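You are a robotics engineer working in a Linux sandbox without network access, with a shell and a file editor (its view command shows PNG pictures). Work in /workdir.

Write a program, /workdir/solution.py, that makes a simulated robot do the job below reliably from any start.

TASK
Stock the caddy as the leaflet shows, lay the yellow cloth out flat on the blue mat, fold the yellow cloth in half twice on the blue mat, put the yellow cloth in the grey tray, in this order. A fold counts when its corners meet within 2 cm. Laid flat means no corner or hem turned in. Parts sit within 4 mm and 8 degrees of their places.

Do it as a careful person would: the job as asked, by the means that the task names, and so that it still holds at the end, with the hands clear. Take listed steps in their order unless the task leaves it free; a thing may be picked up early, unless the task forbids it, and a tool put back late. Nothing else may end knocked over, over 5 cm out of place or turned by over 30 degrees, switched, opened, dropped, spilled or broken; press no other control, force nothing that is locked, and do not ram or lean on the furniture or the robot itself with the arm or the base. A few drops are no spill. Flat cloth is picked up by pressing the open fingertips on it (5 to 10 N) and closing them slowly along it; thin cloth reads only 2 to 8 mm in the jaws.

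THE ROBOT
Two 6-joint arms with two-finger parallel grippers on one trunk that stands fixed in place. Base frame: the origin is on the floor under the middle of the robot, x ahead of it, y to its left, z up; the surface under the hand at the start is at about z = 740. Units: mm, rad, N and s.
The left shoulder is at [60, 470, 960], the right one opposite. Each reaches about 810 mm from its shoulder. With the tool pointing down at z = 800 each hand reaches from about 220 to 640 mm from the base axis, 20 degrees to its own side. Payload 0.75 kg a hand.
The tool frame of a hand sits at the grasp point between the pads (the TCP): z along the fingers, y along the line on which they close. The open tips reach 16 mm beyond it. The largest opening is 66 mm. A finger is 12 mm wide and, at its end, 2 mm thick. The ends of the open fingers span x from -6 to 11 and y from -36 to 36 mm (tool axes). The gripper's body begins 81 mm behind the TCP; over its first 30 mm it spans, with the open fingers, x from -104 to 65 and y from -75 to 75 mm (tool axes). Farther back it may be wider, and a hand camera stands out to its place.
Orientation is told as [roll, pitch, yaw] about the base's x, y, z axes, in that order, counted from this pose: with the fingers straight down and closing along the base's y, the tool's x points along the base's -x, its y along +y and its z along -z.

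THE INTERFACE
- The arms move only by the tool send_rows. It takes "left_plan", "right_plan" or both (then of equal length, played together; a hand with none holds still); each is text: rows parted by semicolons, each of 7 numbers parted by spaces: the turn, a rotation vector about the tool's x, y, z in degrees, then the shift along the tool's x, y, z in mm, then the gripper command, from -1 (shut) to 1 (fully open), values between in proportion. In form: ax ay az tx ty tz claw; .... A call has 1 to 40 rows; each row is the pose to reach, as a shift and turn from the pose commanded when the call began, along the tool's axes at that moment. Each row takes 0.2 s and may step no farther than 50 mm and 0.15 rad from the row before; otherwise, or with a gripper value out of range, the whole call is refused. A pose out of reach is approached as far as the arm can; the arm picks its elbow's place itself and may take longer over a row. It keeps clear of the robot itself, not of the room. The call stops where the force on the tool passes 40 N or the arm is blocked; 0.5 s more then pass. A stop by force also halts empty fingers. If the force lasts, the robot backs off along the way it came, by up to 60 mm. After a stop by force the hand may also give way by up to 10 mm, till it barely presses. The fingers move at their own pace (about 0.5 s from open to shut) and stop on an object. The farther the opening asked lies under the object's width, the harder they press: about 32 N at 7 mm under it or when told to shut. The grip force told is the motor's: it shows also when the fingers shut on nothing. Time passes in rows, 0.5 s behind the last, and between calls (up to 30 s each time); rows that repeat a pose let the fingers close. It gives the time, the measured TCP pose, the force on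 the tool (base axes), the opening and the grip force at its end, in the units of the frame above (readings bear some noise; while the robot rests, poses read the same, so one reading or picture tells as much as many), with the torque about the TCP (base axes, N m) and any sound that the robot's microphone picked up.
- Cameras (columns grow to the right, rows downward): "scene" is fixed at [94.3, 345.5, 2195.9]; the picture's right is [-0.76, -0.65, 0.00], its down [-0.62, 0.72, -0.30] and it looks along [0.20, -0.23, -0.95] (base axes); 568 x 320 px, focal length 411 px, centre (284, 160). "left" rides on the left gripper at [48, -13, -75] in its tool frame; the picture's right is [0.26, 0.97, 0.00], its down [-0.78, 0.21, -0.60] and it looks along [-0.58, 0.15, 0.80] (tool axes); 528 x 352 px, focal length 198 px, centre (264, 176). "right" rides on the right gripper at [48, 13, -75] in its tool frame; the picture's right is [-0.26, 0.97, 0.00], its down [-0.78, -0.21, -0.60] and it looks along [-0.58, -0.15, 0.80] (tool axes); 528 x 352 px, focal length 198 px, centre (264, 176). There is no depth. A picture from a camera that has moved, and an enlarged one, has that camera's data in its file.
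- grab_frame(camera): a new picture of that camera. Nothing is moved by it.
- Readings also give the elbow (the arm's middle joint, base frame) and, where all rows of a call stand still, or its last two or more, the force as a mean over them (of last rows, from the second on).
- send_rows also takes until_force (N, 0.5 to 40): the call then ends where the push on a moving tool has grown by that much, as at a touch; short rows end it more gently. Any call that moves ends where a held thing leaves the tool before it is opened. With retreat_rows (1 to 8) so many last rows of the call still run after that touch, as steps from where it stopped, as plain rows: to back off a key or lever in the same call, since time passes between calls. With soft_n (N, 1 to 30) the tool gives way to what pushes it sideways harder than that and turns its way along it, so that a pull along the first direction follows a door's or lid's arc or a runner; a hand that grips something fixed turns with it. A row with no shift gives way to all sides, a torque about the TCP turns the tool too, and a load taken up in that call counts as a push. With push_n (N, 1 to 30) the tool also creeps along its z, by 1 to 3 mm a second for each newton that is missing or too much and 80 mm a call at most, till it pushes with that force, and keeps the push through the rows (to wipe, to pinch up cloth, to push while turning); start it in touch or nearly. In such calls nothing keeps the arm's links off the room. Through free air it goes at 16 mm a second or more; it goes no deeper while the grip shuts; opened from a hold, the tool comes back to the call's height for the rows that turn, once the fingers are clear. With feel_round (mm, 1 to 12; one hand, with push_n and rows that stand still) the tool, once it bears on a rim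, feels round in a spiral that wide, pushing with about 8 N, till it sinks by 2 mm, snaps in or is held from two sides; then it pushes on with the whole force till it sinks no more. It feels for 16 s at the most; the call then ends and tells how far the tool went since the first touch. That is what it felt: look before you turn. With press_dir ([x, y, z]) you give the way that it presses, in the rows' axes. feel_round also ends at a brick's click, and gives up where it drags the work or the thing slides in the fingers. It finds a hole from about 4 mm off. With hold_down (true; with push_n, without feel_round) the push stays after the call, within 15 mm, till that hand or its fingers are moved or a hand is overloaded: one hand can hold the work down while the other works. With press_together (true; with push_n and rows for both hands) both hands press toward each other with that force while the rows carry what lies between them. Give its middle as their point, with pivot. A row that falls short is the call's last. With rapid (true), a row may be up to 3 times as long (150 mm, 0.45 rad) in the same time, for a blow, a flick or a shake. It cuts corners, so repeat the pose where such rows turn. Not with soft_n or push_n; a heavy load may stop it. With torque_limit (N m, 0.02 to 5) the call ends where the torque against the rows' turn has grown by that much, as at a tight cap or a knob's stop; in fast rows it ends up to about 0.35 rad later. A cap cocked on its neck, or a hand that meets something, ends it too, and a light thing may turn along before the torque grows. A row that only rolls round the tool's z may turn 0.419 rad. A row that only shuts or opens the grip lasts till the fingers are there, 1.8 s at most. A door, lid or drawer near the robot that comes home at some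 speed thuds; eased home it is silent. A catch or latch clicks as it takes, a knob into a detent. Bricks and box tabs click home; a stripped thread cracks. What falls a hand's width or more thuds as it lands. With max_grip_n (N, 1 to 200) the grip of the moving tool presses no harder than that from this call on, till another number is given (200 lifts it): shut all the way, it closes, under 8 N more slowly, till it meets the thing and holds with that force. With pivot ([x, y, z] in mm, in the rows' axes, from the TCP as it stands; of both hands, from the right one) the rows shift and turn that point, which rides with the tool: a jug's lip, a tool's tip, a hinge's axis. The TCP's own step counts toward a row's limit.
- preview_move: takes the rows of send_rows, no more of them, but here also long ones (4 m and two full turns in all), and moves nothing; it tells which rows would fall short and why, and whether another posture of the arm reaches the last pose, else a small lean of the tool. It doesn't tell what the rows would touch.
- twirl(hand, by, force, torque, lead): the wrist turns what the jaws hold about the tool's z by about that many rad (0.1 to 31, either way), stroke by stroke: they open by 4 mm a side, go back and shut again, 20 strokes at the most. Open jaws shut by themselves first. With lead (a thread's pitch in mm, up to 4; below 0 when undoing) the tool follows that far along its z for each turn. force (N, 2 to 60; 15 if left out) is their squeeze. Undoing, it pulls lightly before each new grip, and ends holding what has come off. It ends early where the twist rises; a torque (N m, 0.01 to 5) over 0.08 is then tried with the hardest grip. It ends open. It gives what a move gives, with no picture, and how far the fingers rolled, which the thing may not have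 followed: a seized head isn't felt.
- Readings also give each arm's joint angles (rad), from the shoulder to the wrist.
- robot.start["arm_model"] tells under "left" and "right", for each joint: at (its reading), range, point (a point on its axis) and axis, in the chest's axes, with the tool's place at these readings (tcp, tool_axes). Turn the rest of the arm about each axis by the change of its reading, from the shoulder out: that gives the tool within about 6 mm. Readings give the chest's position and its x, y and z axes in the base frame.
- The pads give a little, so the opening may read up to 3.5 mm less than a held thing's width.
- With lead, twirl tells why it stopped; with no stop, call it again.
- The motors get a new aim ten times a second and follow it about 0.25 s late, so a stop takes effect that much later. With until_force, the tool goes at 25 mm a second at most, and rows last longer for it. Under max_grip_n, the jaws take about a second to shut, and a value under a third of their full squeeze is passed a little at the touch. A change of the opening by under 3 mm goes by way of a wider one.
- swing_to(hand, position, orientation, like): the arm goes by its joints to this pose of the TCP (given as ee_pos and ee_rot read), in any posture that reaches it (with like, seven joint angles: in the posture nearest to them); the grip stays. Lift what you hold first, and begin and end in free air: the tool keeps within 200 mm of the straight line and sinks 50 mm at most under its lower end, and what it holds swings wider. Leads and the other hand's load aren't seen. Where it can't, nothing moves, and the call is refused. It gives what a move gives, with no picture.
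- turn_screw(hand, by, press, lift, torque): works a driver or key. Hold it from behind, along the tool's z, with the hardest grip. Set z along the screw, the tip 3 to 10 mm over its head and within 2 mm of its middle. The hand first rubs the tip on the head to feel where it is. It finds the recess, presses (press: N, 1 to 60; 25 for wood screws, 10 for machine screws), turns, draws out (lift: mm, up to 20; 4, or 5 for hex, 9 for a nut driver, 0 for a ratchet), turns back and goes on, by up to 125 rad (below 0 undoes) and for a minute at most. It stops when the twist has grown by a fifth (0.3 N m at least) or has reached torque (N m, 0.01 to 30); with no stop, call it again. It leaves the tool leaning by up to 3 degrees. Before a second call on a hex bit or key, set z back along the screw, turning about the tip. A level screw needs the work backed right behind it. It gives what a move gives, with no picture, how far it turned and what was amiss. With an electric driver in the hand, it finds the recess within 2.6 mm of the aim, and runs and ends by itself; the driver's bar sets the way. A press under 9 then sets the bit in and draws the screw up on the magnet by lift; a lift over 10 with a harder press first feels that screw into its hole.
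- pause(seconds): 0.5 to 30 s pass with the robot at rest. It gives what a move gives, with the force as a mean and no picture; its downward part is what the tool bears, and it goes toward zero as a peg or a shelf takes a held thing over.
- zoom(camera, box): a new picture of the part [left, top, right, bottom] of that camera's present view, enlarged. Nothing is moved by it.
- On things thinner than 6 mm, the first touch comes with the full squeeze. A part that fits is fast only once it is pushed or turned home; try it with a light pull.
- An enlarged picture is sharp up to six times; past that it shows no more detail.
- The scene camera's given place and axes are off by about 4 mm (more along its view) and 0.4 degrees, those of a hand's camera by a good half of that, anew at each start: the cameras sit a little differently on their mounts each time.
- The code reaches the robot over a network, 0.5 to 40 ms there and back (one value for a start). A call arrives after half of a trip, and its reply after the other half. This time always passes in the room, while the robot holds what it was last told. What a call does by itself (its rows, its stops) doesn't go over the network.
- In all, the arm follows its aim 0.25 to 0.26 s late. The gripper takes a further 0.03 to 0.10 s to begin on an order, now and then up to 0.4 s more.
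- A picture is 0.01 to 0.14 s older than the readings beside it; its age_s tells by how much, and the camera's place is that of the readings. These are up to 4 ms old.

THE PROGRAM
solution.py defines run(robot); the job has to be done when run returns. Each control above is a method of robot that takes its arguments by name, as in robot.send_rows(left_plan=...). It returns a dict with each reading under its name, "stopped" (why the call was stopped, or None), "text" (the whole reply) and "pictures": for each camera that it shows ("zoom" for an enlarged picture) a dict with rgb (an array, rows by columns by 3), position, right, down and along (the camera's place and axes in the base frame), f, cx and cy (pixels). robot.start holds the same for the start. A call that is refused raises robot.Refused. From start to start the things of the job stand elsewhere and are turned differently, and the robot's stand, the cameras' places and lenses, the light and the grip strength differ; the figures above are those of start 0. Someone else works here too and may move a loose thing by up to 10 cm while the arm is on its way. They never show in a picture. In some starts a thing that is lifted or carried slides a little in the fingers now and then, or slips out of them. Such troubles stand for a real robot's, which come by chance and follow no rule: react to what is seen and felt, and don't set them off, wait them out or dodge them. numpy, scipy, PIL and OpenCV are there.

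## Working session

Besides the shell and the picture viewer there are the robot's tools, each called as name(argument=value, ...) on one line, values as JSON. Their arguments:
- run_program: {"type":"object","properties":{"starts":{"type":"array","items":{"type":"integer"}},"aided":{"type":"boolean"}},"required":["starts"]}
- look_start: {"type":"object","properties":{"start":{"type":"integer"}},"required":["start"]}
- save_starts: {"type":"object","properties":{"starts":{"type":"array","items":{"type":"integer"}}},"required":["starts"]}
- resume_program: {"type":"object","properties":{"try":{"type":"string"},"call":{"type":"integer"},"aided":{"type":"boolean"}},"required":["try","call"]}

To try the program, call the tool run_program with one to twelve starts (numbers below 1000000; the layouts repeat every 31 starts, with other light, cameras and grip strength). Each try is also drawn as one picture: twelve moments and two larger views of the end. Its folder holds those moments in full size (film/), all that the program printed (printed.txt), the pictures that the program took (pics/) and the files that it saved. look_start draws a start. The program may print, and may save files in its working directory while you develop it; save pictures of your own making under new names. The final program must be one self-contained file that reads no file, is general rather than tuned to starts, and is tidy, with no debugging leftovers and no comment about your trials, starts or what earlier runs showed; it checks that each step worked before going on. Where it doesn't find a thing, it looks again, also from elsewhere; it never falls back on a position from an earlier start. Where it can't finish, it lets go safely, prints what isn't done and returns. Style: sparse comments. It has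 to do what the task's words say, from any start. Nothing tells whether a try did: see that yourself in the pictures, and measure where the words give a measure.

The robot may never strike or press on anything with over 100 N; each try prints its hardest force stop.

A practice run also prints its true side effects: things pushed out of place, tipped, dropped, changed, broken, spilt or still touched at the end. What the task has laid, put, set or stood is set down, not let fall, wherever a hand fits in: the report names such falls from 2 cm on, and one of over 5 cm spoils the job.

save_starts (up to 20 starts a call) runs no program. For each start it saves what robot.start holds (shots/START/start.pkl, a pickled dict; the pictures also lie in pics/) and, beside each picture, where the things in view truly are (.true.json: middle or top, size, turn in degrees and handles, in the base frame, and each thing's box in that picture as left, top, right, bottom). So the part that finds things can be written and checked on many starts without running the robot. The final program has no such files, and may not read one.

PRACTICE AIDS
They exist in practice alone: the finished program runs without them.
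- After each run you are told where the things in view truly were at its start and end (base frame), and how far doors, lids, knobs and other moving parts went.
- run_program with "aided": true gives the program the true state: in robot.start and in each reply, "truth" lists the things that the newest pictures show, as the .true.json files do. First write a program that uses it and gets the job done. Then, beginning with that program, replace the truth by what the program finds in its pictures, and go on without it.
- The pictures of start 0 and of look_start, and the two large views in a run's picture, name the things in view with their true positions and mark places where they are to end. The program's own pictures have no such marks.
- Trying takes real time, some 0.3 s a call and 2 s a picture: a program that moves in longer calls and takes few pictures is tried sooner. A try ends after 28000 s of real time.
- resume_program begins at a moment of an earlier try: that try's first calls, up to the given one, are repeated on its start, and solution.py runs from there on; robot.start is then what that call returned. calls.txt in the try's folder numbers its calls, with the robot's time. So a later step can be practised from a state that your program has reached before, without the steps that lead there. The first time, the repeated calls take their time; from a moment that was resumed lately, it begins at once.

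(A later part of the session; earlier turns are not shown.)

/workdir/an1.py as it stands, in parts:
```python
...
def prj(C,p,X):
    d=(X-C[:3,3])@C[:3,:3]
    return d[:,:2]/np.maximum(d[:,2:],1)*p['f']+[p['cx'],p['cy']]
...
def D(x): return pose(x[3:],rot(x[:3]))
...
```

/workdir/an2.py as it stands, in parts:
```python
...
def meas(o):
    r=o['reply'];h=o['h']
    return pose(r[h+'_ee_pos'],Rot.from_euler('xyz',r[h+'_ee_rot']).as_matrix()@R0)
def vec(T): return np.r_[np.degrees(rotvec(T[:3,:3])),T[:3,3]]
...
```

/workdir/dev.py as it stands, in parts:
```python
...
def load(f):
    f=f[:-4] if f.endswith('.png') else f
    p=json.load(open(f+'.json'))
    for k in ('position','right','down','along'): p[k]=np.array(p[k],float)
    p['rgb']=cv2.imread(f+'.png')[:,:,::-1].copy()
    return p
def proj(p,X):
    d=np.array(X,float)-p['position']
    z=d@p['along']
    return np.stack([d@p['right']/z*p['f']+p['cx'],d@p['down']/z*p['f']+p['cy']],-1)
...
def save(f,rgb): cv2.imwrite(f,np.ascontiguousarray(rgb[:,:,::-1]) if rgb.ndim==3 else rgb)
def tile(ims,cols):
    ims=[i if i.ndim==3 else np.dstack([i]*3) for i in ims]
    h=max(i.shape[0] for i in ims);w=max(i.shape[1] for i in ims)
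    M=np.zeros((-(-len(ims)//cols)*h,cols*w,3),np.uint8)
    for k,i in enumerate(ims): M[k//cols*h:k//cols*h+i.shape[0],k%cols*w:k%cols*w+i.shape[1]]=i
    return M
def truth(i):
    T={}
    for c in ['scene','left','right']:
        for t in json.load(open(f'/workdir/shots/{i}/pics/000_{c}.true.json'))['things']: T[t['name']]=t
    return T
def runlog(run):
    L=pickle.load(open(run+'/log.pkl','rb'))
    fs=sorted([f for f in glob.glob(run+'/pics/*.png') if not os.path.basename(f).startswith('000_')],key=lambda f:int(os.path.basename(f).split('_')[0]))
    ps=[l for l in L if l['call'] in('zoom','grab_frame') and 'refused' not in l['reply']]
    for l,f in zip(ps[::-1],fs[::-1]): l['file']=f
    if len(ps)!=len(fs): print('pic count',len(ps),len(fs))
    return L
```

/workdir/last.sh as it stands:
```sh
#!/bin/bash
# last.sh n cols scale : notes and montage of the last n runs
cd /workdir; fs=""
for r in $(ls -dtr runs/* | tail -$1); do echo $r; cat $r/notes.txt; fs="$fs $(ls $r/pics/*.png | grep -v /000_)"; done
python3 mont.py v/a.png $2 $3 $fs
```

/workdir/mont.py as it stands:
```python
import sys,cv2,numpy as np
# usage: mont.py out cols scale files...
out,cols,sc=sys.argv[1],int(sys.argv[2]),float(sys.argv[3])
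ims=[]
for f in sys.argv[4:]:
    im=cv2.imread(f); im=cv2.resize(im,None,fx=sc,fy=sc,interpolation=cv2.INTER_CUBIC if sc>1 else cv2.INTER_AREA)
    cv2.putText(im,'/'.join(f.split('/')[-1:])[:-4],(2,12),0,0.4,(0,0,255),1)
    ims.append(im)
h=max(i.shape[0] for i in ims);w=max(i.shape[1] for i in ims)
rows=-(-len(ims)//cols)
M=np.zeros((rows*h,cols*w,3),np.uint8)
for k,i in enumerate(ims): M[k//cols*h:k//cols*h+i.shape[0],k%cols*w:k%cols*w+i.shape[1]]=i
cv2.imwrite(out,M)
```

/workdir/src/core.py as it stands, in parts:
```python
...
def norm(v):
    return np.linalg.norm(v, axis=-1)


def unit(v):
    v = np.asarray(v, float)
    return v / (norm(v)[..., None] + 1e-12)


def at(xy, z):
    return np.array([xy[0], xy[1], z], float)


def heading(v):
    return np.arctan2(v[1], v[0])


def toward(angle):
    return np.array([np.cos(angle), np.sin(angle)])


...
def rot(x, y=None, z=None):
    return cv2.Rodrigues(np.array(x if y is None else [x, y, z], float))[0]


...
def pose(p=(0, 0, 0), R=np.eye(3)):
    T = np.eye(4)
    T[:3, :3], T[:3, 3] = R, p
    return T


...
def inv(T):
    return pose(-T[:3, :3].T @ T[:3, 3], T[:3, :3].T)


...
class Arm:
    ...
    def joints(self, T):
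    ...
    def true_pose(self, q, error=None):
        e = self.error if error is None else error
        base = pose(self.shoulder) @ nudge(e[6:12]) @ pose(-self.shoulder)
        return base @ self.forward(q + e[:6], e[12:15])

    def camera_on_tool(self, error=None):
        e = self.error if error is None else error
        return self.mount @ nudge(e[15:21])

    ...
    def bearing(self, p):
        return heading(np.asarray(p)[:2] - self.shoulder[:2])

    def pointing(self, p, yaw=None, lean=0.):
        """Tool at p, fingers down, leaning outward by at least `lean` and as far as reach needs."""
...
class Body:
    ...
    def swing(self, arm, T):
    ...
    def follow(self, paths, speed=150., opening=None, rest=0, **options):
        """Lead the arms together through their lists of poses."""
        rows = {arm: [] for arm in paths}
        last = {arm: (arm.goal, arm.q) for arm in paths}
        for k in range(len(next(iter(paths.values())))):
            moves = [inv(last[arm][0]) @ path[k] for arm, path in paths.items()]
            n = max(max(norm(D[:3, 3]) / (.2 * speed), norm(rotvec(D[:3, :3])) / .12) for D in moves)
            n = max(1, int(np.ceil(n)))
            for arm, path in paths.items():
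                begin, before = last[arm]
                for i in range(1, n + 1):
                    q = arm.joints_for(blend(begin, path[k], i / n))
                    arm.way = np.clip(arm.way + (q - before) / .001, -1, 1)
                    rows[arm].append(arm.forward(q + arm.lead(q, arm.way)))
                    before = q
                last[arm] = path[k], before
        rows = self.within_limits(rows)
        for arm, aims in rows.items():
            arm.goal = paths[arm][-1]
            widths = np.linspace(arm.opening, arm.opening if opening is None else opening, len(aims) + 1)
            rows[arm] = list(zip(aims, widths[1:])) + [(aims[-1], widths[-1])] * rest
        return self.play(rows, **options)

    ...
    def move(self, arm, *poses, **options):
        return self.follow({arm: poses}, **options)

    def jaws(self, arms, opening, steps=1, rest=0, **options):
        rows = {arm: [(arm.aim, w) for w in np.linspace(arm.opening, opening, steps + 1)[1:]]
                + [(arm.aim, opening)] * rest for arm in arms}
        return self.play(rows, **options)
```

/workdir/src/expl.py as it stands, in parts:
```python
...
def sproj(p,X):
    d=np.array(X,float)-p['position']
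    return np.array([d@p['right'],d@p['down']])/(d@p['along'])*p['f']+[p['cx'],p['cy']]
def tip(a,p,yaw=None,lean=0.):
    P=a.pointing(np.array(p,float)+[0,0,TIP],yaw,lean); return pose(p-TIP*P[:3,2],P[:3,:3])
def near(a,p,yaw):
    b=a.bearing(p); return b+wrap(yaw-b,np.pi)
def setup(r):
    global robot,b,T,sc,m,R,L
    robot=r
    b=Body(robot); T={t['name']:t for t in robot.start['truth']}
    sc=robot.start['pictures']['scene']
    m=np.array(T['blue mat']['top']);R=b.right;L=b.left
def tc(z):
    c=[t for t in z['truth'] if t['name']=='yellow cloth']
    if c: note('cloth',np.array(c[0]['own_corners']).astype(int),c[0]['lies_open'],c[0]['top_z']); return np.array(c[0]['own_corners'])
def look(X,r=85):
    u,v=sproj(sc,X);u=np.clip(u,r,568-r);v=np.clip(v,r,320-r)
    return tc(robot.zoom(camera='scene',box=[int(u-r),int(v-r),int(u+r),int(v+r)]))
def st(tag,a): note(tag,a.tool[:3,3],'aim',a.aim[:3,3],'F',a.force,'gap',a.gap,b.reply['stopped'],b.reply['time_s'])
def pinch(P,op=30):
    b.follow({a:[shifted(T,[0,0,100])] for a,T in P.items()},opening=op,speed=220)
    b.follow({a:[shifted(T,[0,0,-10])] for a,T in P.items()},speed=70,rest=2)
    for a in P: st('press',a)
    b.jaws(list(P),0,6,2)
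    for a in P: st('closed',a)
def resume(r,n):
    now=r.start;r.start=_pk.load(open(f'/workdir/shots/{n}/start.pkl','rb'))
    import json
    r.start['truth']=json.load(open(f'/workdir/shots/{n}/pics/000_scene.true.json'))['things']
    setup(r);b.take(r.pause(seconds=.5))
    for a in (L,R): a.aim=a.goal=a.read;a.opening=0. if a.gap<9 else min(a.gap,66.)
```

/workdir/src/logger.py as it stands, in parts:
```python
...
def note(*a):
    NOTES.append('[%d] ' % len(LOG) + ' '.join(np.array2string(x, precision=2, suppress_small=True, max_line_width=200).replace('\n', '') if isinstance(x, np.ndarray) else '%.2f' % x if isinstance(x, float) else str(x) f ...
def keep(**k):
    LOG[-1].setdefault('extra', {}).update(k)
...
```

```bash
cd /workdir; ./last.sh 1 4 0.8
```

```text
runs/007_start19
[2] cloth [[ 345 -212  743] [ 488 -155  747] [ 378  -33  743] [ 362 -169  757]] 0.38 776.00
[5] press [380.2 -51.7 762.2] aim [379.52 -51.11 757.7 ] F [-3.39  5.45 10.53] gap 30.30 None 56.70
[6] closed [380.2 -53.5 761.7] aim [379.52 -51.11 757.7 ] F [-1.06  1.75 10.39] gap 0.00 None 60.40
[8] up [ 401.1   -9.9 1206.8] aim [ 394.85   -3.29 1231.94] F [ 1.29 -1.74 -1.8 ] gap 0.00 None 65.20
[11] cloth [[ 345 -212  743] [ 488 -155  747] [ 385  -23  743] [ 362 -169  757]] 0.37 776.00
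[13] cloth [[ 345 -212  743] [ 488 -155  747] [ 385  -23  743] [ 362 -169  757]] 0.37 776.00
[15] cloth [[ 345 -212  743] [ 488 -155  747] [ 385  -23  743] [ 362 -169  757]] 0.37 776.00
[17] cloth [[ 345 -212  743] [ 488 -155  747] [ 385  -23  743] [ 362 -169  757]] 0.37 776.00
[19] cloth [[ 345 -212  743] [ 488 -155  747] [ 385  -23  743] [ 362 -169  757]] 0.37 776.00
[21] cloth [[ 345 -212  743] [ 488 -155  747] [ 385  -23  743] [ 362 -169  757]] 0.37 776.00
[23] cloth [[ 345 -212  743] [ 488 -155  747] [ 385  -23  743] [ 362 -169  757]] 0.37 776.00
[25] cloth [[ 345 -212  743] [ 488 -155  747] [ 385  -23  743] [ 362 -169  757]] 0.37 776.00
[27] cloth [[ 345 -212  743] [ 488 -155  747] [ 385  -23  743] [ 362 -169  757]] 0.37 776.00
[27] real 40.52 cpu 0.80
```

View /workdir/v/a.png

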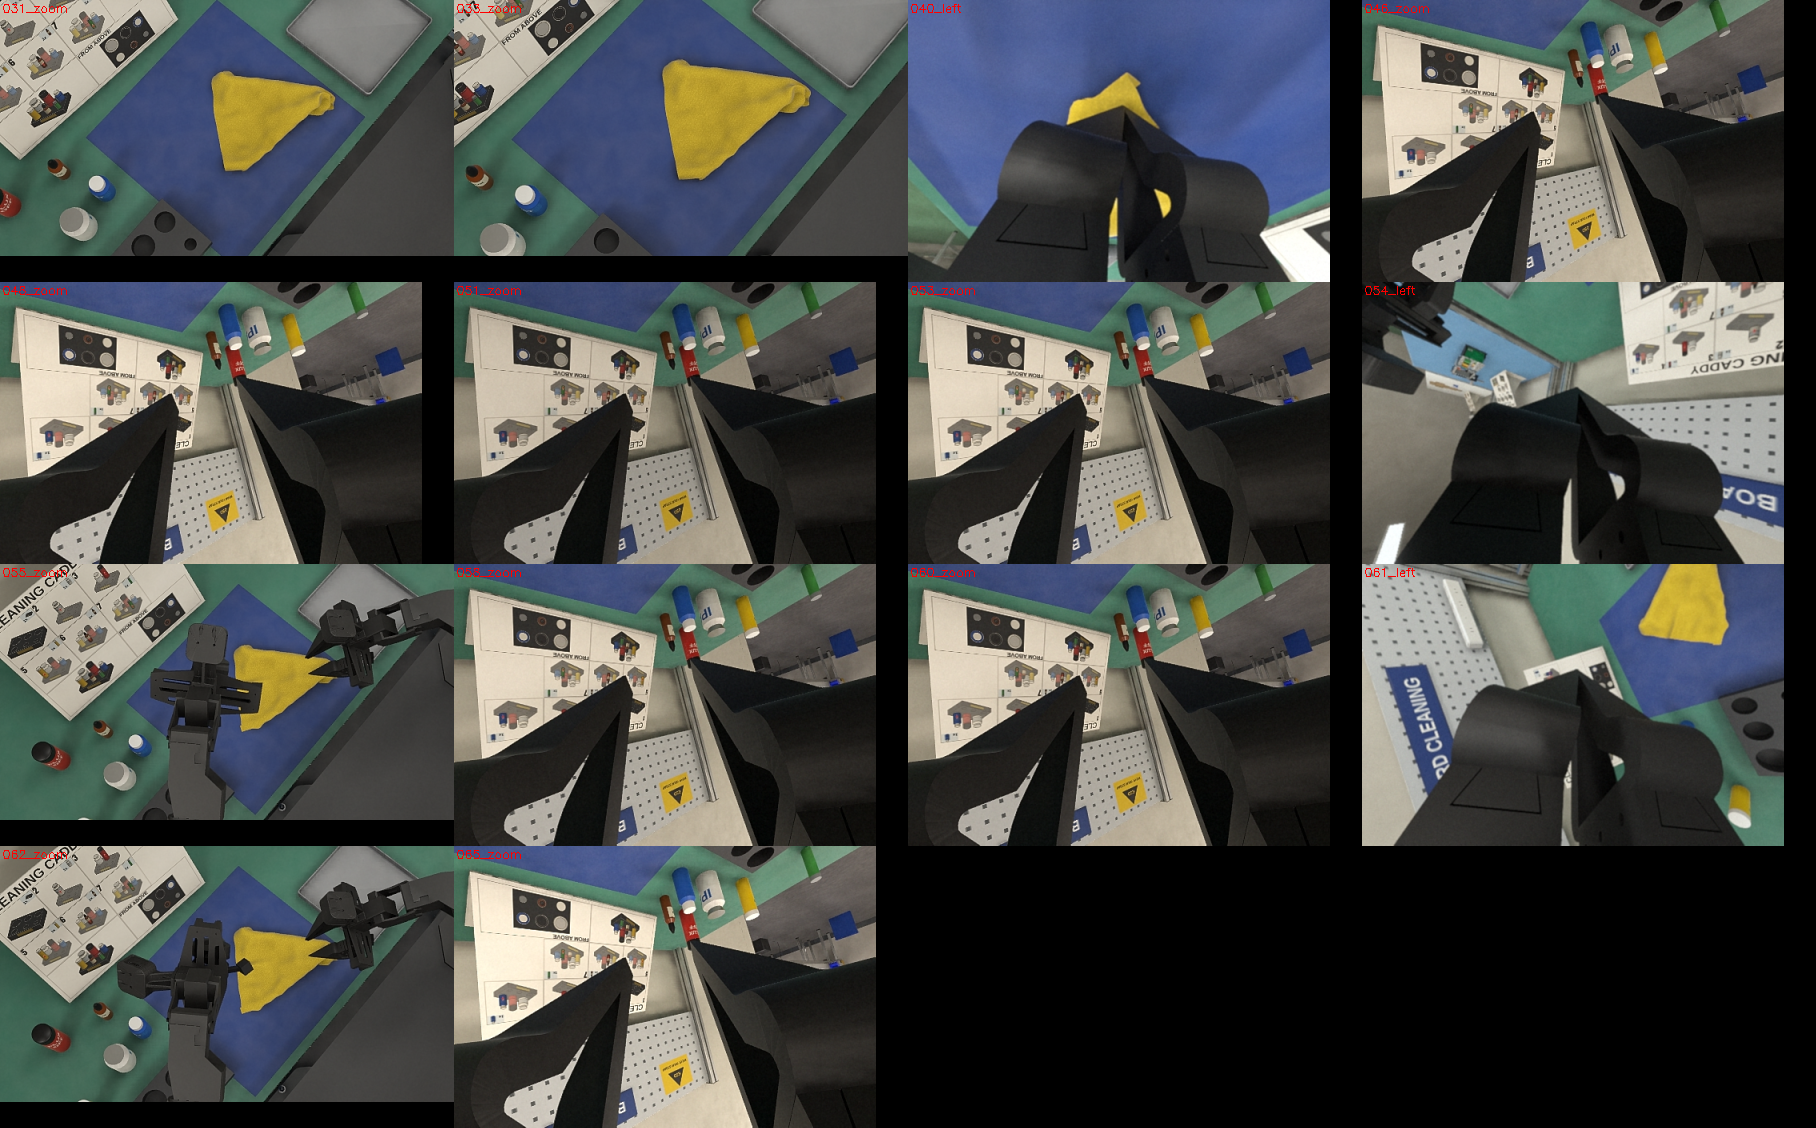

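```bash
cd /workdir; python3 - <<'E'
s=open('src/core.py').read()
s=s.replace("""            widths = np.linspace(arm.opening, arm.opening if opening is None else opening, len(aims) + 1)
            rows[arm] = list(zip(aims, widths[1:])) + [(aims[-1], widths[-1])] * rest
""","""            rows[arm] = [(T, arm.opening if opening is None else opening) for T in aims + aims[-1:] * rest]
""")
open('src/core.py','w').write(s)
E
cat > src/exp2.py <<'E'
@logged
def run(r):
    resume(r,19)
    c=np.array([[ 345 ,-212 , 743],[ 488, -155,  747], [ 378,  -33,  743], [ 362, -169,  757]])
    d=unit(np.array([390,-170])-c[2][:2]);g=c[2][:2]+d*16
    b.swing(L,tip(L,at(g,1000)))
    y=near(L,g,heading(d))
    pinch({L:tip(L,at(g,748),y)},60)
    robot.grab_frame(camera='left')
    if L.gap<.5: return
    H=m+[-20,70,0]
    b.move(L,tip(L,at(g,820),y),tip(L,at(H,1200),lean=.3),rest=5);st('up',L)
    if L.gap<.5: return
    b.jaws([R],66)
    b.swing(R,R.pointing(np.array([310,-150,1070.]),None,.85))
    y=L.bearing(H)
    for s in (-2.4,-1.6,-.8,0,.8,1.6,2.4):
        b.move(L,tip(L,at(H,1200),y+s,lean=.3),rest=5);tc(robot.zoom(camera='right',box=[100,40,430,300]))
        if s in(0,1.6):robot.grab_frame(camera='left');look(H+[0,0,250],70)
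E
cat src/core.py src/logger.py src/expl.py src/exp2.py > solution.py
```

```text
(no output)
```

resume_program(try="006_start19", call=24, aided=true)

```text
start 19: the program ran to its end; ended at 100 s after 27 calls; force stops 0; side effects: clean cloth is still touched; picture: runs/008_start19/film.png
truly, at the start (base frame, mm): cleaning caddy middle [357.0, 193.0, 758.0], turned -90.0 degrees; alcohol dispenser middle [500.0, 233.0, 789.0], turned 21.0 degrees; flux remover can middle [635.0, 296.0, 802.0], turned -80.0 degrees; lacquer bottle middle [515.0, 157.0, 786.0], turned -180.0 degrees; swab tube middle [470.0, 350.0, 792.0], turned -146.0 degrees; flux bottle middle [602.0, 183.0, 790.0], turned -152.0 degrees; solder tube middle [331.0, 401.0, 780.0], turned 126.0 degrees; yellow cloth middle [579.0, -457.0, 755.0], its own corners [[561.0, -506.0, 741.0], [599.0, -540.0, 755.0], [650.0, -356.0, 741.0], [531.0, -438.0, 741.0]], 26% lying open; blue mat top [425.0, -90.0, 742.0], turned -90.0 degrees; clean tray top [358.0, -425.0, 744.0], turned -90.0 degrees; grey tray middle [358.0, -425.0, 750.0], turned -90.0 degrees
truly, at the end (base frame, mm): cleaning caddy middle [357.0, 193.0, 758.0], turned -90.0 degrees; alcohol dispenser middle [500.0, 233.0, 789.0], turned 21.0 degrees; flux remover can middle [635.0, 296.0, 802.0], turned -80.0 degrees; lacquer bottle middle [515.0, 157.0, 786.0], turned -180.0 degrees; swab tube middle [470.0, 350.0, 792.0], turned -146.0 degrees; flux bottle middle [602.0, 183.0, 790.0], turned -152.0 degrees; solder tube middle [331.0, 401.0, 780.0], turned 126.0 degrees; yellow cloth middle [412.0, 0.0, 1021.0], its own corners [[383.0, 48.0, 844.0], [336.0, -22.0, 987.0], [398.0, -20.0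, 1209.0], [423.0, -66.0, 944.0]], 12% lying open; blue mat top [425.0, -90.0, 742.0], turned -90.0 degrees; grey tray middle [358.0, -425.0, 750.0], turned -90.0 degrees
```

```bash
cd /workdir; ./last.sh 1 5 0.65
```

```text
runs/008_start19
[4] press [377.6 -48.8 762.1] aim [380.54 -48.83 758.1 ] F [-2.79  3.95 11.36] gap 59.90 None 56.80
[5] closed [375.9 -52.1 761.5] aim [380.54 -48.83 758.1 ] F [-2.48  2.7  10.61] gap 2.20 None 69.20
[7] up [ 398.   -10.2 1206.1] aim [ 394.85   -3.29 1231.94] F [-0.04 -0.31 -2.84] gap 1.90 None 74.00
[11] cloth [[ 363  -26  844] [ 356  -53  984] [ 412  -13 1209] [ 451  -19  939]] 0.11 1215.00
[13] cloth [[ 401  -52  849] [ 467  -47  981] [ 413   -4 1199] [ 409   25  940]] 0.12 1203.00
[15] cloth [[ 413  -40  869] [ 453  -63  993] [ 408   -2 1200] [ 407   17  958]] 0.11 1211.00
[17] cloth [[ 433  -39  862] [ 473  -12  986] [ 400   -5 1186] [ 392   25  957]] 0.12 1205.00
[19] cloth [[ 432  -39  862] [ 473  -11  985] [ 400   -5 1186] [ 391   24  957]] 0.12 1205.00
[21] cloth [[ 458  -52  868] [ 442   35  988] [ 392  -11 1196] [ 395   28  968]] 0.12 1210.00
[23] cloth [[ 467  -11  860] [ 365   18  978] [ 391  -18 1198] [ 365   10  963]] 0.12 1206.00
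[25] cloth [[ 467  -10  860] [ 365   17  978] [ 391  -18 1198] [ 364   10  964]] 0.12 1206.00
[27] cloth [[ 381   47  844] [ 338  -26  987] [ 398  -20 1209] [ 428  -67  945]] 0.11 1217.00
[27] real 144.72 cpu 0.74
```

View /workdir/v/a.png

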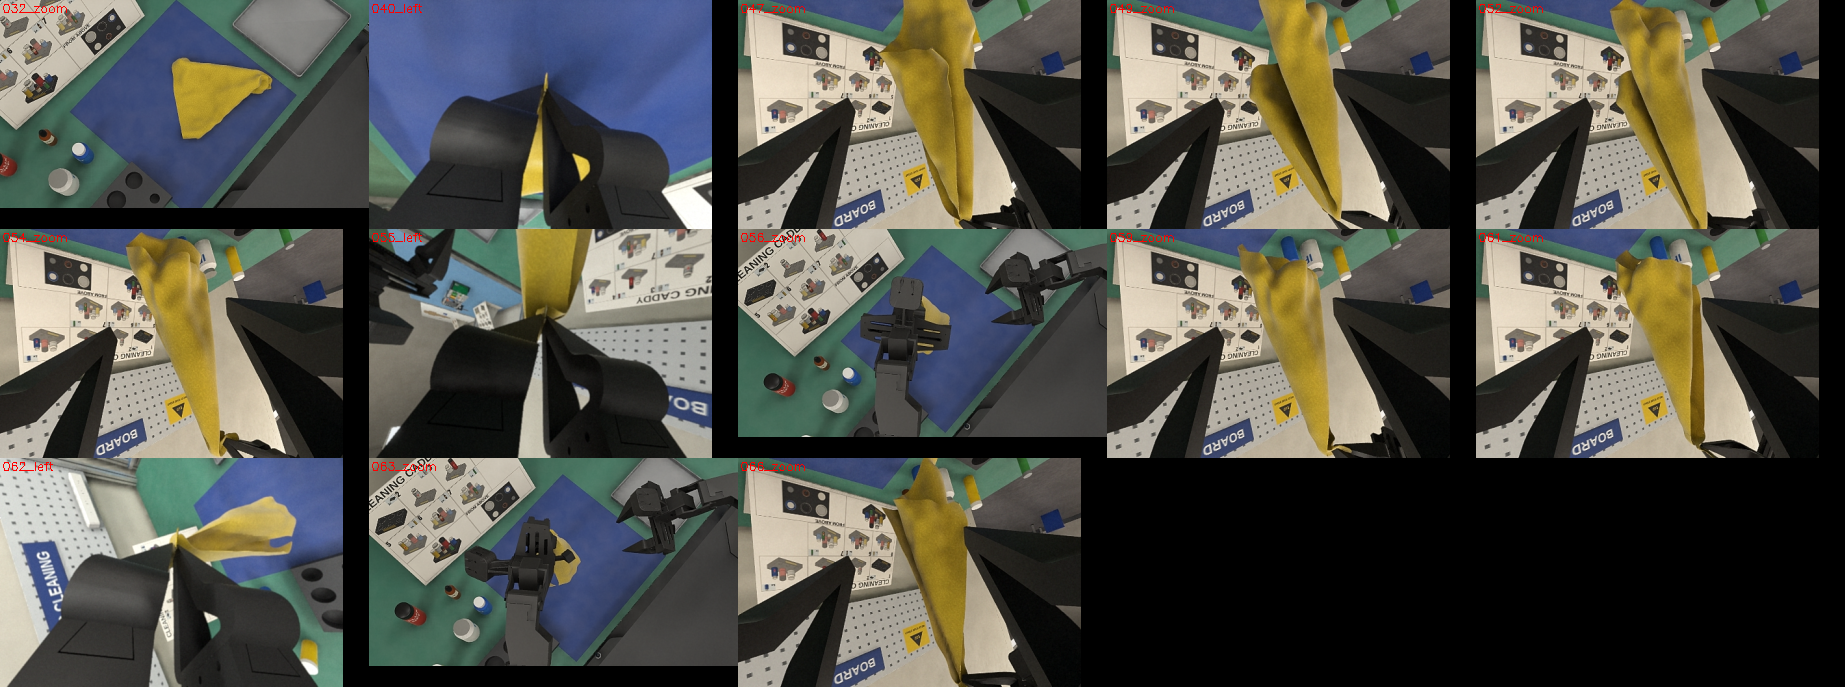

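```bash
cd /workdir; cat > src/exp2.py <<'E'
@logged
def run(r):
    setup(r)
    def zm(cam,X,r):
        p=robot.grab_frame(camera=cam)['pictures'][cam];u,v=sproj(p,X)
        u=np.clip(u,r,528-r);v=np.clip(v,r,352-r)
        robot.zoom(camera=cam,box=[int(u-r),int(v-r),int(u+r),int(v+r)]);keep(X=X,L=L.read)
    b.swing(R,R.pointing(np.array([280,-180,1080.]),None,.9))
    P=np.array([480,80,960.]);y=R.bearing(P)
    for s,op in ((-np.pi/2,66),(0,66),(0,30)):
        b.swing(L,L.pointing(P,y+s));b.jaws([L],op)
        zm('right',P+[0,0,90],85)
    b.swing(R,R.pointing(np.array([400,-550,1000.])))
    b.jaws([L],66)
    for n in ['alcohol dispenser','flux remover can','lacquer bottle','swab tube','flux bottle','solder tube']:
        X=np.array(T[n]['centre']);y=L.bearing(X)
        b.swing(L,L.pointing(at(X[:2]-toward(y)*130,900),None,.6))
        zm('left',X,60)
E
cat src/core.py src/logger.py src/expl.py src/exp2.py > solution.py
```

```text
(no output)
```

run_program(starts=[18], aided=true)

```text
start 18: the program ran to its end; ended at 22 s after 33 calls; force stops 0; side effects: none; picture: runs/009_start18/film.png
truly, at the start (base frame, mm): cleaning caddy middle [408.0, 450.0, 757.0], turned -71.0 degrees; alcohol dispenser middle [630.0, 523.0, 789.0], turned -150.0 degrees; flux remover can middle [704.0, 309.0, 802.0], turned -93.0 degrees; lacquer bottle middle [317.0, 261.0, 786.0], turned 11.0 degrees; swab tube middle [417.0, 99.0, 794.0], turned -24.0 degrees; flux bottle middle [531.0, 101.0, 792.0], turned -18.0 degrees; solder tube middle [769.0, 362.0, 780.0], turned -66.0 degrees; yellow cloth middle [599.0, -358.0, 756.0], its own corners [[551.0, -399.0, 740.0], [622.0, -437.0, 750.0], [680.0, -252.0, 741.0], [541.0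, -348.0, 746.0]], 27% lying open; blue mat top [425.0, 10.0, 742.0], turned -90.0 degrees; clean tray top [358.0, -325.0, 744.0], turned -90.0 degrees; grey tray middle [358.0, -325.0, 750.0], turned -90.0 degrees
truly, at the end (base frame, mm): cleaning caddy middle [408.0, 450.0, 757.0], turned -71.0 degrees; alcohol dispenser middle [630.0, 523.0, 789.0], turned -150.0 degrees; flux remover can middle [704.0, 309.0, 802.0], turned -93.0 degrees; lacquer bottle middle [317.0, 261.0, 786.0], turned 11.0 degrees; swab tube middle [417.0, 99.0, 794.0], turned -24.0 degrees; flux bottle middle [531.0, 101.0, 792.0], turned -18.0 degrees; solder tube middle [769.0, 362.0, 780.0], turned -66.0 degrees; yellow cloth middle [599.0, -358.0, 756.0], its own corners [[551.0, -399.0, 740.0], [622.0, -437.0, 750.0], [680.0, -252.0, 741.0], [541.0, -348.0, 746.0]], 27% lying open; blue mat top [425.0, 10.0, 742.0], turned -90.0 degrees; clean tray top [358.0, -325.0, 744.0], turned -90.0 degrees; grey tray middle [358.0, -325.0, 750.0], turned -90.0 degrees; leaflet middle [739.0, 44.0, 873.0], turned -89.0 degrees
```

```bash
cd /workdir; cat > an5.py <<'E'
from dev import *
L=[l for l in runlog('runs/009_start18') if 'extra' in l]
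def side(p,X,w,z0,z1,res,gain,step):
    d=X-p['position'];d[2]=0;d/=np.linalg.norm(d);e=np.array([d[1],-d[0],0])
    U,V=np.meshgrid(np.arange(-w,w,res),np.arange(z1,z0,-res))
    P=X+U[...,None]*e+V[...,None]*np.array([0,0,1]);uv=proj(p,P).astype(np.float32)-.5
    im=cv2.remap(p['rgb'],uv[...,0],uv[...,1],cv2.INTER_CUBIC);im=(255*(im/255.)**gain).astype(np.uint8)
    for z in range(-200,300,step):
        for x in range(-200,200,step): cv2.circle(im,(int((x+w)/res),int((z1-z)/res)),1,(255,0,0) if x and z else (0,0,255),-1)
    return im
a=[side(load(l['file']),l['extra']['L'][:3,3],140,-30,230,.5,.6,20) for l in L[:3]]
H=[98,125,92,104,100,80]
b=[side(load(l['file']),l['extra']['X']-[0,0,h/2],46.6,-30,150,1/3,.8,10) for l,h in zip(L[3:],H)]
save('v/a.png',np.vstack([tile(a,3),tile(b,6)]))
E
python3 an5.py
```

```text
(no output)
```

View /workdir/v/a.png

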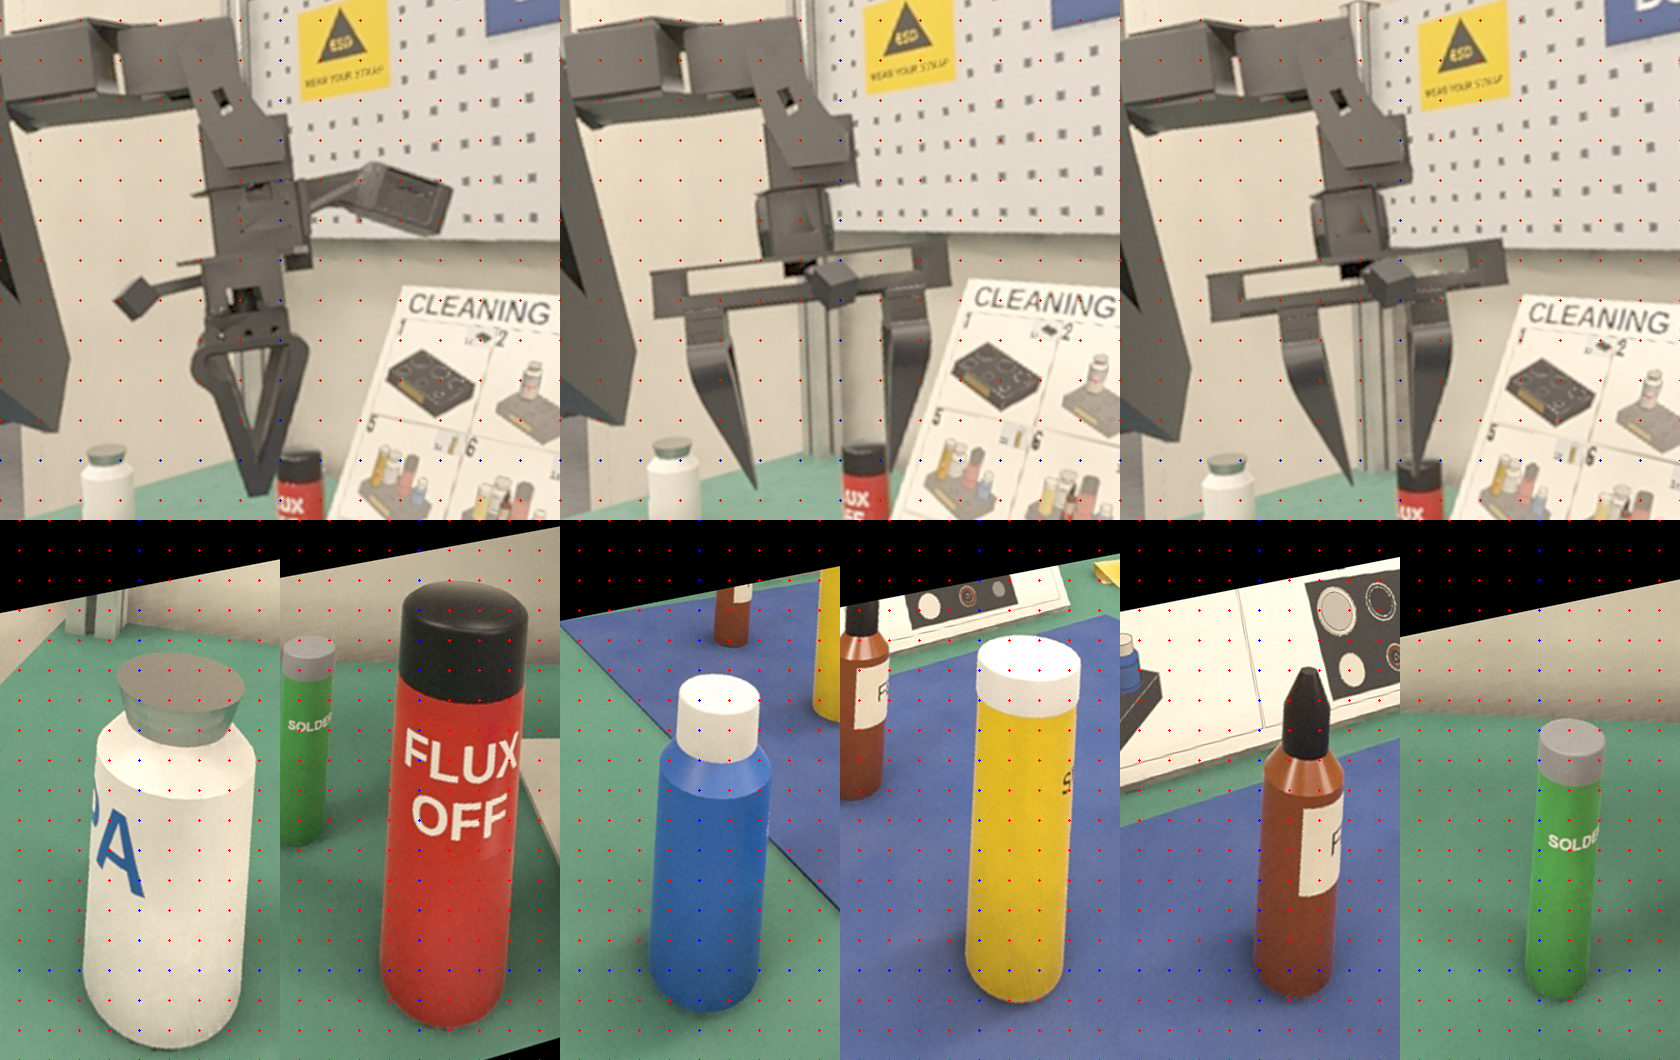

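```bash
cd /workdir
cat > an2b.py <<'E'
from an2 import *
import sys
ns={};exec(open('src/core.py').read(),ns)
d0=pickle.load(open('shots/0/start.pkl','rb'))
for st in (17,7,19):
    h='left';A=ns['Arm'](h,d0['arm_model'][h],[0,0,960])
    S=[o for o in O if o['st']==st and o['h']==h and abs(o['x'][3:]).max()<14.5 and o['rms']<.39]
    H=[inv(meas(o))@o['C0'] for o in S];e=np.array([vec(inv(H[0])@x) for x in H]);A.mount=H=H[0]@D(np.r_[np.radians(e.mean(0)[:3]),e.mean(0)[3:]])
    Q=[A.joints(o['C0']@inv(H)) for o in S]
    pc=np.array(truth(st)['cleaning caddy']['centre'])
    for mode in ('','b','l','g','f','lf','bf','blgf'):
      e=lambda k,s:s if k in mode else 1e-7
      sig=np.r_[[.04]*6,[e('b',5)]*3,[e('b',.01)]*3,[e('l',5)]*3,[2.5]*3,[.005]*3,[.01]*3,[.5]*3,[e('g',.02)]*3,e('f',.02),e('f',.02),e('f',3),e('f',3)]
      def f(y):
        x=y*sig;r=[]
        for o,q in zip(S,Q):
            a=q[1]+q[2]-np.pi/2;g3=np.cos(a+q[4]);g2=np.cos(a)+.25*g3;g1=np.sin(q[1]+.2)+.6*g2
            C=A.true_pose(q+np.array([0,g1*x[27],g2*x[28],0,g3*x[29],0]),x)@A.camera_on_tool(x)
            X=o['X'].copy();k=o['iscad'];X[k]=(X[k]-pc)@rot(x[21:24]).T+pc+x[24:27]
            u=(prj(C,P,X)-[264,176])/198;u=u*(1+x[30]+x[31]*(u**2).sum(1))[:,None]*198+[264,176]+x[32:34]
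            r.append(((u-o['U'])*o['N']).sum(1))
        return np.r_[np.concatenate(r),y*.5]
      r=least_squares(f,np.zeros(len(sig)),loss='soft_l1',f_scale=.3);x=r.x*sig
      print(st,mode,'med %.3f'%np.median(abs(r.fun)),'off',np.degrees(x[:6]),'cam',x[15:18],*[v for k,v in(('b',np.r_[x[6:9],np.degrees(x[9:12])]),('l',x[12:15]),('g',np.degrees(x[27:30])),('f',x[30:]*[100,100,1,1])) if k in mode])
E
python3 an2b.py
```

```text
17  med 0.310 off [-1.61 -0.04 -0.3   3.35 -1.05 -1.39] cam [ 1.09 -2.85  0.68]
17 b med 0.129 off [-1.06 -0.31 -0.27  3.57 -1.44 -1.22] cam [ 1.41 -1.7  -0.18] [-6.61 -2.9   0.08  0.28  0.38 -0.05]
17 l med 0.293 off [-1.6  -0.14 -0.17  3.33 -1.37 -1.36] cam [ 0.78 -1.24 -0.35] [-1.73 -1.04  1.29]
17 g med 0.308 off [-1.6  -0.01 -0.33  3.34 -1.12 -1.38] cam [ 1.   -2.32  0.05] [ 0.02  0.07 -0.15]
17 f med 0.297 off [-1.62 -0.04 -0.31  3.36 -1.03 -1.37] cam [ 0.46 -3.31  0.72] [ 0.1  -0.05 -0.67 -0.53]
17 lf med 0.291 off [-1.61 -0.13 -0.18  3.34 -1.33 -1.35] cam [ 0.26 -1.69 -0.51] [-1.67 -0.94  1.2 ] [ 0.15 -0.01 -0.61 -0.41]
17 bf med 0.127 off [-1.05 -0.34 -0.26  3.57 -1.44 -1.23] cam [ 1.51 -1.73  0.14] [-6.63 -2.99  0.14  0.31  0.4  -0.05] [-0.08 -0.02  0.12 -0.2 ]
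17 blgf med 0.122 off [-1.05 -1.09 -0.11  3.58 -1.59 -1.24] cam [ 1.48 -1.21 -0.4 ] [-5.41 -4.77  0.85  0.56  0.61 -0.05] [-1.35 -0.72  1.06] [ 0.11  0.24 -0.05] [-0.08 -0.03  0.17 -0.3 ]
7  med 0.132 off [-0.53 -0.01  0.08  1.54 -0.24 -2.64] cam [-0.7  -0.   -2.17]
7 b med 0.094 off [-0.46 -0.01  0.18  1.55 -0.2  -2.65] cam [-0.04 -0.73 -1.98] [ 0.   -1.46  0.78  0.03 -0.08 -0.03]
7 l med 0.110 off [-0.54  0.09 -0.05  1.56 -0.04 -2.66] cam [-0.42 -1.12 -1.3 ] [ 1.14  0.45 -1.07]
7 g med 0.113 off [-0.5   0.52 -0.24  1.52 -0.29 -2.62] cam [-0.57  0.84 -4.01] [-0.18  0.19 -0.31]
7 f med 0.131 off [-0.52 -0.    0.08  1.53 -0.24 -2.63] cam [-0.57 -0.   -2.55] [0.1  0.03 0.09 0.05]
7 lf med 0.113 off [-0.54  0.1  -0.06  1.56 -0.04 -2.66] cam [-0.36 -1.23 -1.42] [ 1.16  0.47 -1.11] [ 0.05  0.02  0.02 -0.15]
7 bf med 0.098 off [-0.46 -0.01  0.2   1.56 -0.21 -2.66] cam [ 0.07 -0.65 -1.52] [-0.   -1.56  0.77  0.03 -0.07 -0.03] [-0.18  0.05  0.03 -0.37]
7 blgf med 0.093 off [-0.47  0.53 -0.21  1.55 -0.31 -2.67] cam [-0.15 -1.07 -0.44] [ 0.02 -1.3   3.1   0.02 -0.07 -0.03] [ 0.12 -0.98  0.73] [-0.21  0.23  0.1 ] [-0.36 -0.02  0.05 -0.87]
19  med 0.188 off [ 0.55  0.44 -0.63 -1.02  1.53  3.61] cam [-0.1   1.18  0.77]
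19 b med 0.115 off [ 0.31  0.45 -0.53 -1.13  1.69  3.48] cam [-0.31  0.29  1.2 ] [ 2.87  0.74 -0.17 -0.06 -0.24  0.02]
19 l med 0.189 off [ 0.55  0.44 -0.65 -1.01  1.58  3.61] cam [-0.02  1.01  0.68] [ 0.06  0.37 -0.01]
19 g med 0.180 off [ 0.54  0.28 -1.02 -1.    1.59  3.6 ] cam [-0.13  0.55  1.88] [0.   0.43 0.06]
19 f med 0.184 off [ 0.55  0.44 -0.63 -1.01  1.52  3.59] cam [0.12 1.18 1.06] [-0.05 -0.1   0.31  0.07]
19 lf med 0.187 off [ 0.54  0.44 -0.65 -1.01  1.58  3.59] cam [0.14 1.21 0.94] [0.04 0.36 0.31] [-0.12 -0.09  0.25  0.01]
19 bf med 0.117 off [ 0.3   0.45 -0.53 -1.13  1.69  3.48] cam [-0.27  0.26  1.3 ] [ 2.9   0.75 -0.18 -0.06 -0.25  0.02] [-0.02  0.01  0.04 -0.2 ]
19 blgf med 0.115 off [ 0.3   0.15 -0.4  -1.12  1.64  3.47] cam [-0.28  0.5   1.08] [ 3.48  0.17  0.97  0.01 -0.17  0.02] [-0.32 -0.63  2.02] [0.04 0.   0.21] [ 0.01  0.    0.08 -0.41]
```

```bash
cd /workdir; cat > an6.py <<'E'
from dev import *
np.set_printoptions(precision=2,suppress=True,linewidth=220)
S={}
for i in range(20):
    for c in ('scene','left','right'):
        p=load(f'shots/{i}/pics/000_{c}');im=cv2.GaussianBlur(p['rgb'].astype(np.float32),(0,0),.7)
        r,g,b=im.transpose(2,0,1)
        gr=(g>1.3*r)&(g<1.9*r)&(g>1.05*b)&(b>1.08*r)
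        if gr.sum()<3000: continue
        im=im*np.array([78,120,98])/np.median(im[gr],0)
        L=np.log(im+8);F=np.dstack([L[...,0]-L[...,1],L[...,2]-L[...,1],im.mean(2)/100])
        S.setdefault('table',[]).append(F[gr][::50])
        a,b,l=F.transpose(2,0,1)
        S.setdefault('mat',[]).append(F[(b>.25)&(b<.7)&(a>-.4)&(a<0)&(l<1.3)][::50])
        for t in json.load(open(f'shots/{i}/pics/000_{c}.true.json'))['things']:
            if 'box' not in t: continue
            x0,y0,x1,y1=t['box'];f=F[y0:y1,x0:x1].reshape(-1,3);a,b,l=f.T;n=t['name']
            k={'alc':(abs(a)<.15)&(l>.9),'flux r':a>.5,'lac':(b>.3)&(a<-.42),'swa':(b<-.5)&(a>0),'flux b':(a>.25),'sol':(b<-.4)&(a<-.3),'yel':(b<-.3)&(a>0),'cle':(abs(a)<.12)&(abs(b)<.12)&(l>.5),'gre':(abs(a)<.12)&(l>.9),'lea':l>1.3}
            S.setdefault(n,[]).append(f[[v for q,v in k.items() if n.startswith(q)][0]])
for n,v in S.items():
    v=np.vstack(v);print(n,len(v),*np.percentile(v,[3,20,50,80,97],axis=0).T)
E
python3 an6.py
```

```text
table 37731 [-0.46 -0.42 -0.39 -0.35 -0.26] [-0.21 -0.2  -0.19 -0.17 -0.15] [0.69 0.89 0.99 1.08 1.18]
mat 22364 [-0.24 -0.19 -0.16 -0.13 -0.1 ] [0.33 0.38 0.41 0.43 0.47] [0.69 0.87 0.93 0.99 1.04]
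cleaning caddy 127920 [-0.05  0.    0.02  0.04  0.07] [-0.08 -0.05 -0.04 -0.02 -0.01] [0.55 0.65 0.72 0.79 0.92]
alcohol dispenser 32497 [-0.11 -0.02  0.02  0.04  0.06] [-0.13 -0.11 -0.08 -0.05  0.01] [0.99 1.18 1.45 1.77 2.16]
flux remover can 13123 [0.54 0.79 1.15 1.37 1.55] [-0.28 -0.23 -0.17  0.17  0.36] [0.35 0.57 0.67 0.76 1.02]
lacquer bottle 5797 [-0.8  -0.7  -0.63 -0.51 -0.43] [0.34 0.48 0.56 0.61 0.69] [0.44 0.57 0.7  0.82 1.01]
swab tube 9636 [0.03 0.13 0.18 0.21 0.23] [-1.9  -1.65 -1.33 -0.86 -0.58] [0.7  0.93 1.06 1.2  1.34]
flux bottle 4910 [0.27 0.36 0.49 0.57 0.65] [-0.71 -0.57 -0.43 -0.25  0.15] [0.27 0.43 0.56 0.71 0.92]
solder tube 3985 [-0.76 -0.71 -0.66 -0.57 -0.44] [-0.76 -0.72 -0.63 -0.49 -0.41] [0.44 0.59 0.7  0.79 0.93]
yellow cloth 58730 [0.03 0.13 0.17 0.2  0.23] [-1.18 -1.07 -0.92 -0.72 -0.5 ] [0.63 1.07 1.24 1.37 1.5 ]
grey tray 271073 [-0.04  0.01  0.03  0.04  0.06] [-0.06 -0.04 -0.03 -0.02 -0.01] [0.96 1.27 1.51 1.61 1.69]
leaflet 72438 [0.03 0.05 0.06 0.09 0.1 ] [-0.14 -0.1  -0.09 -0.08 -0.06] [1.36 1.72 2.11 2.24 2.3 ]
```

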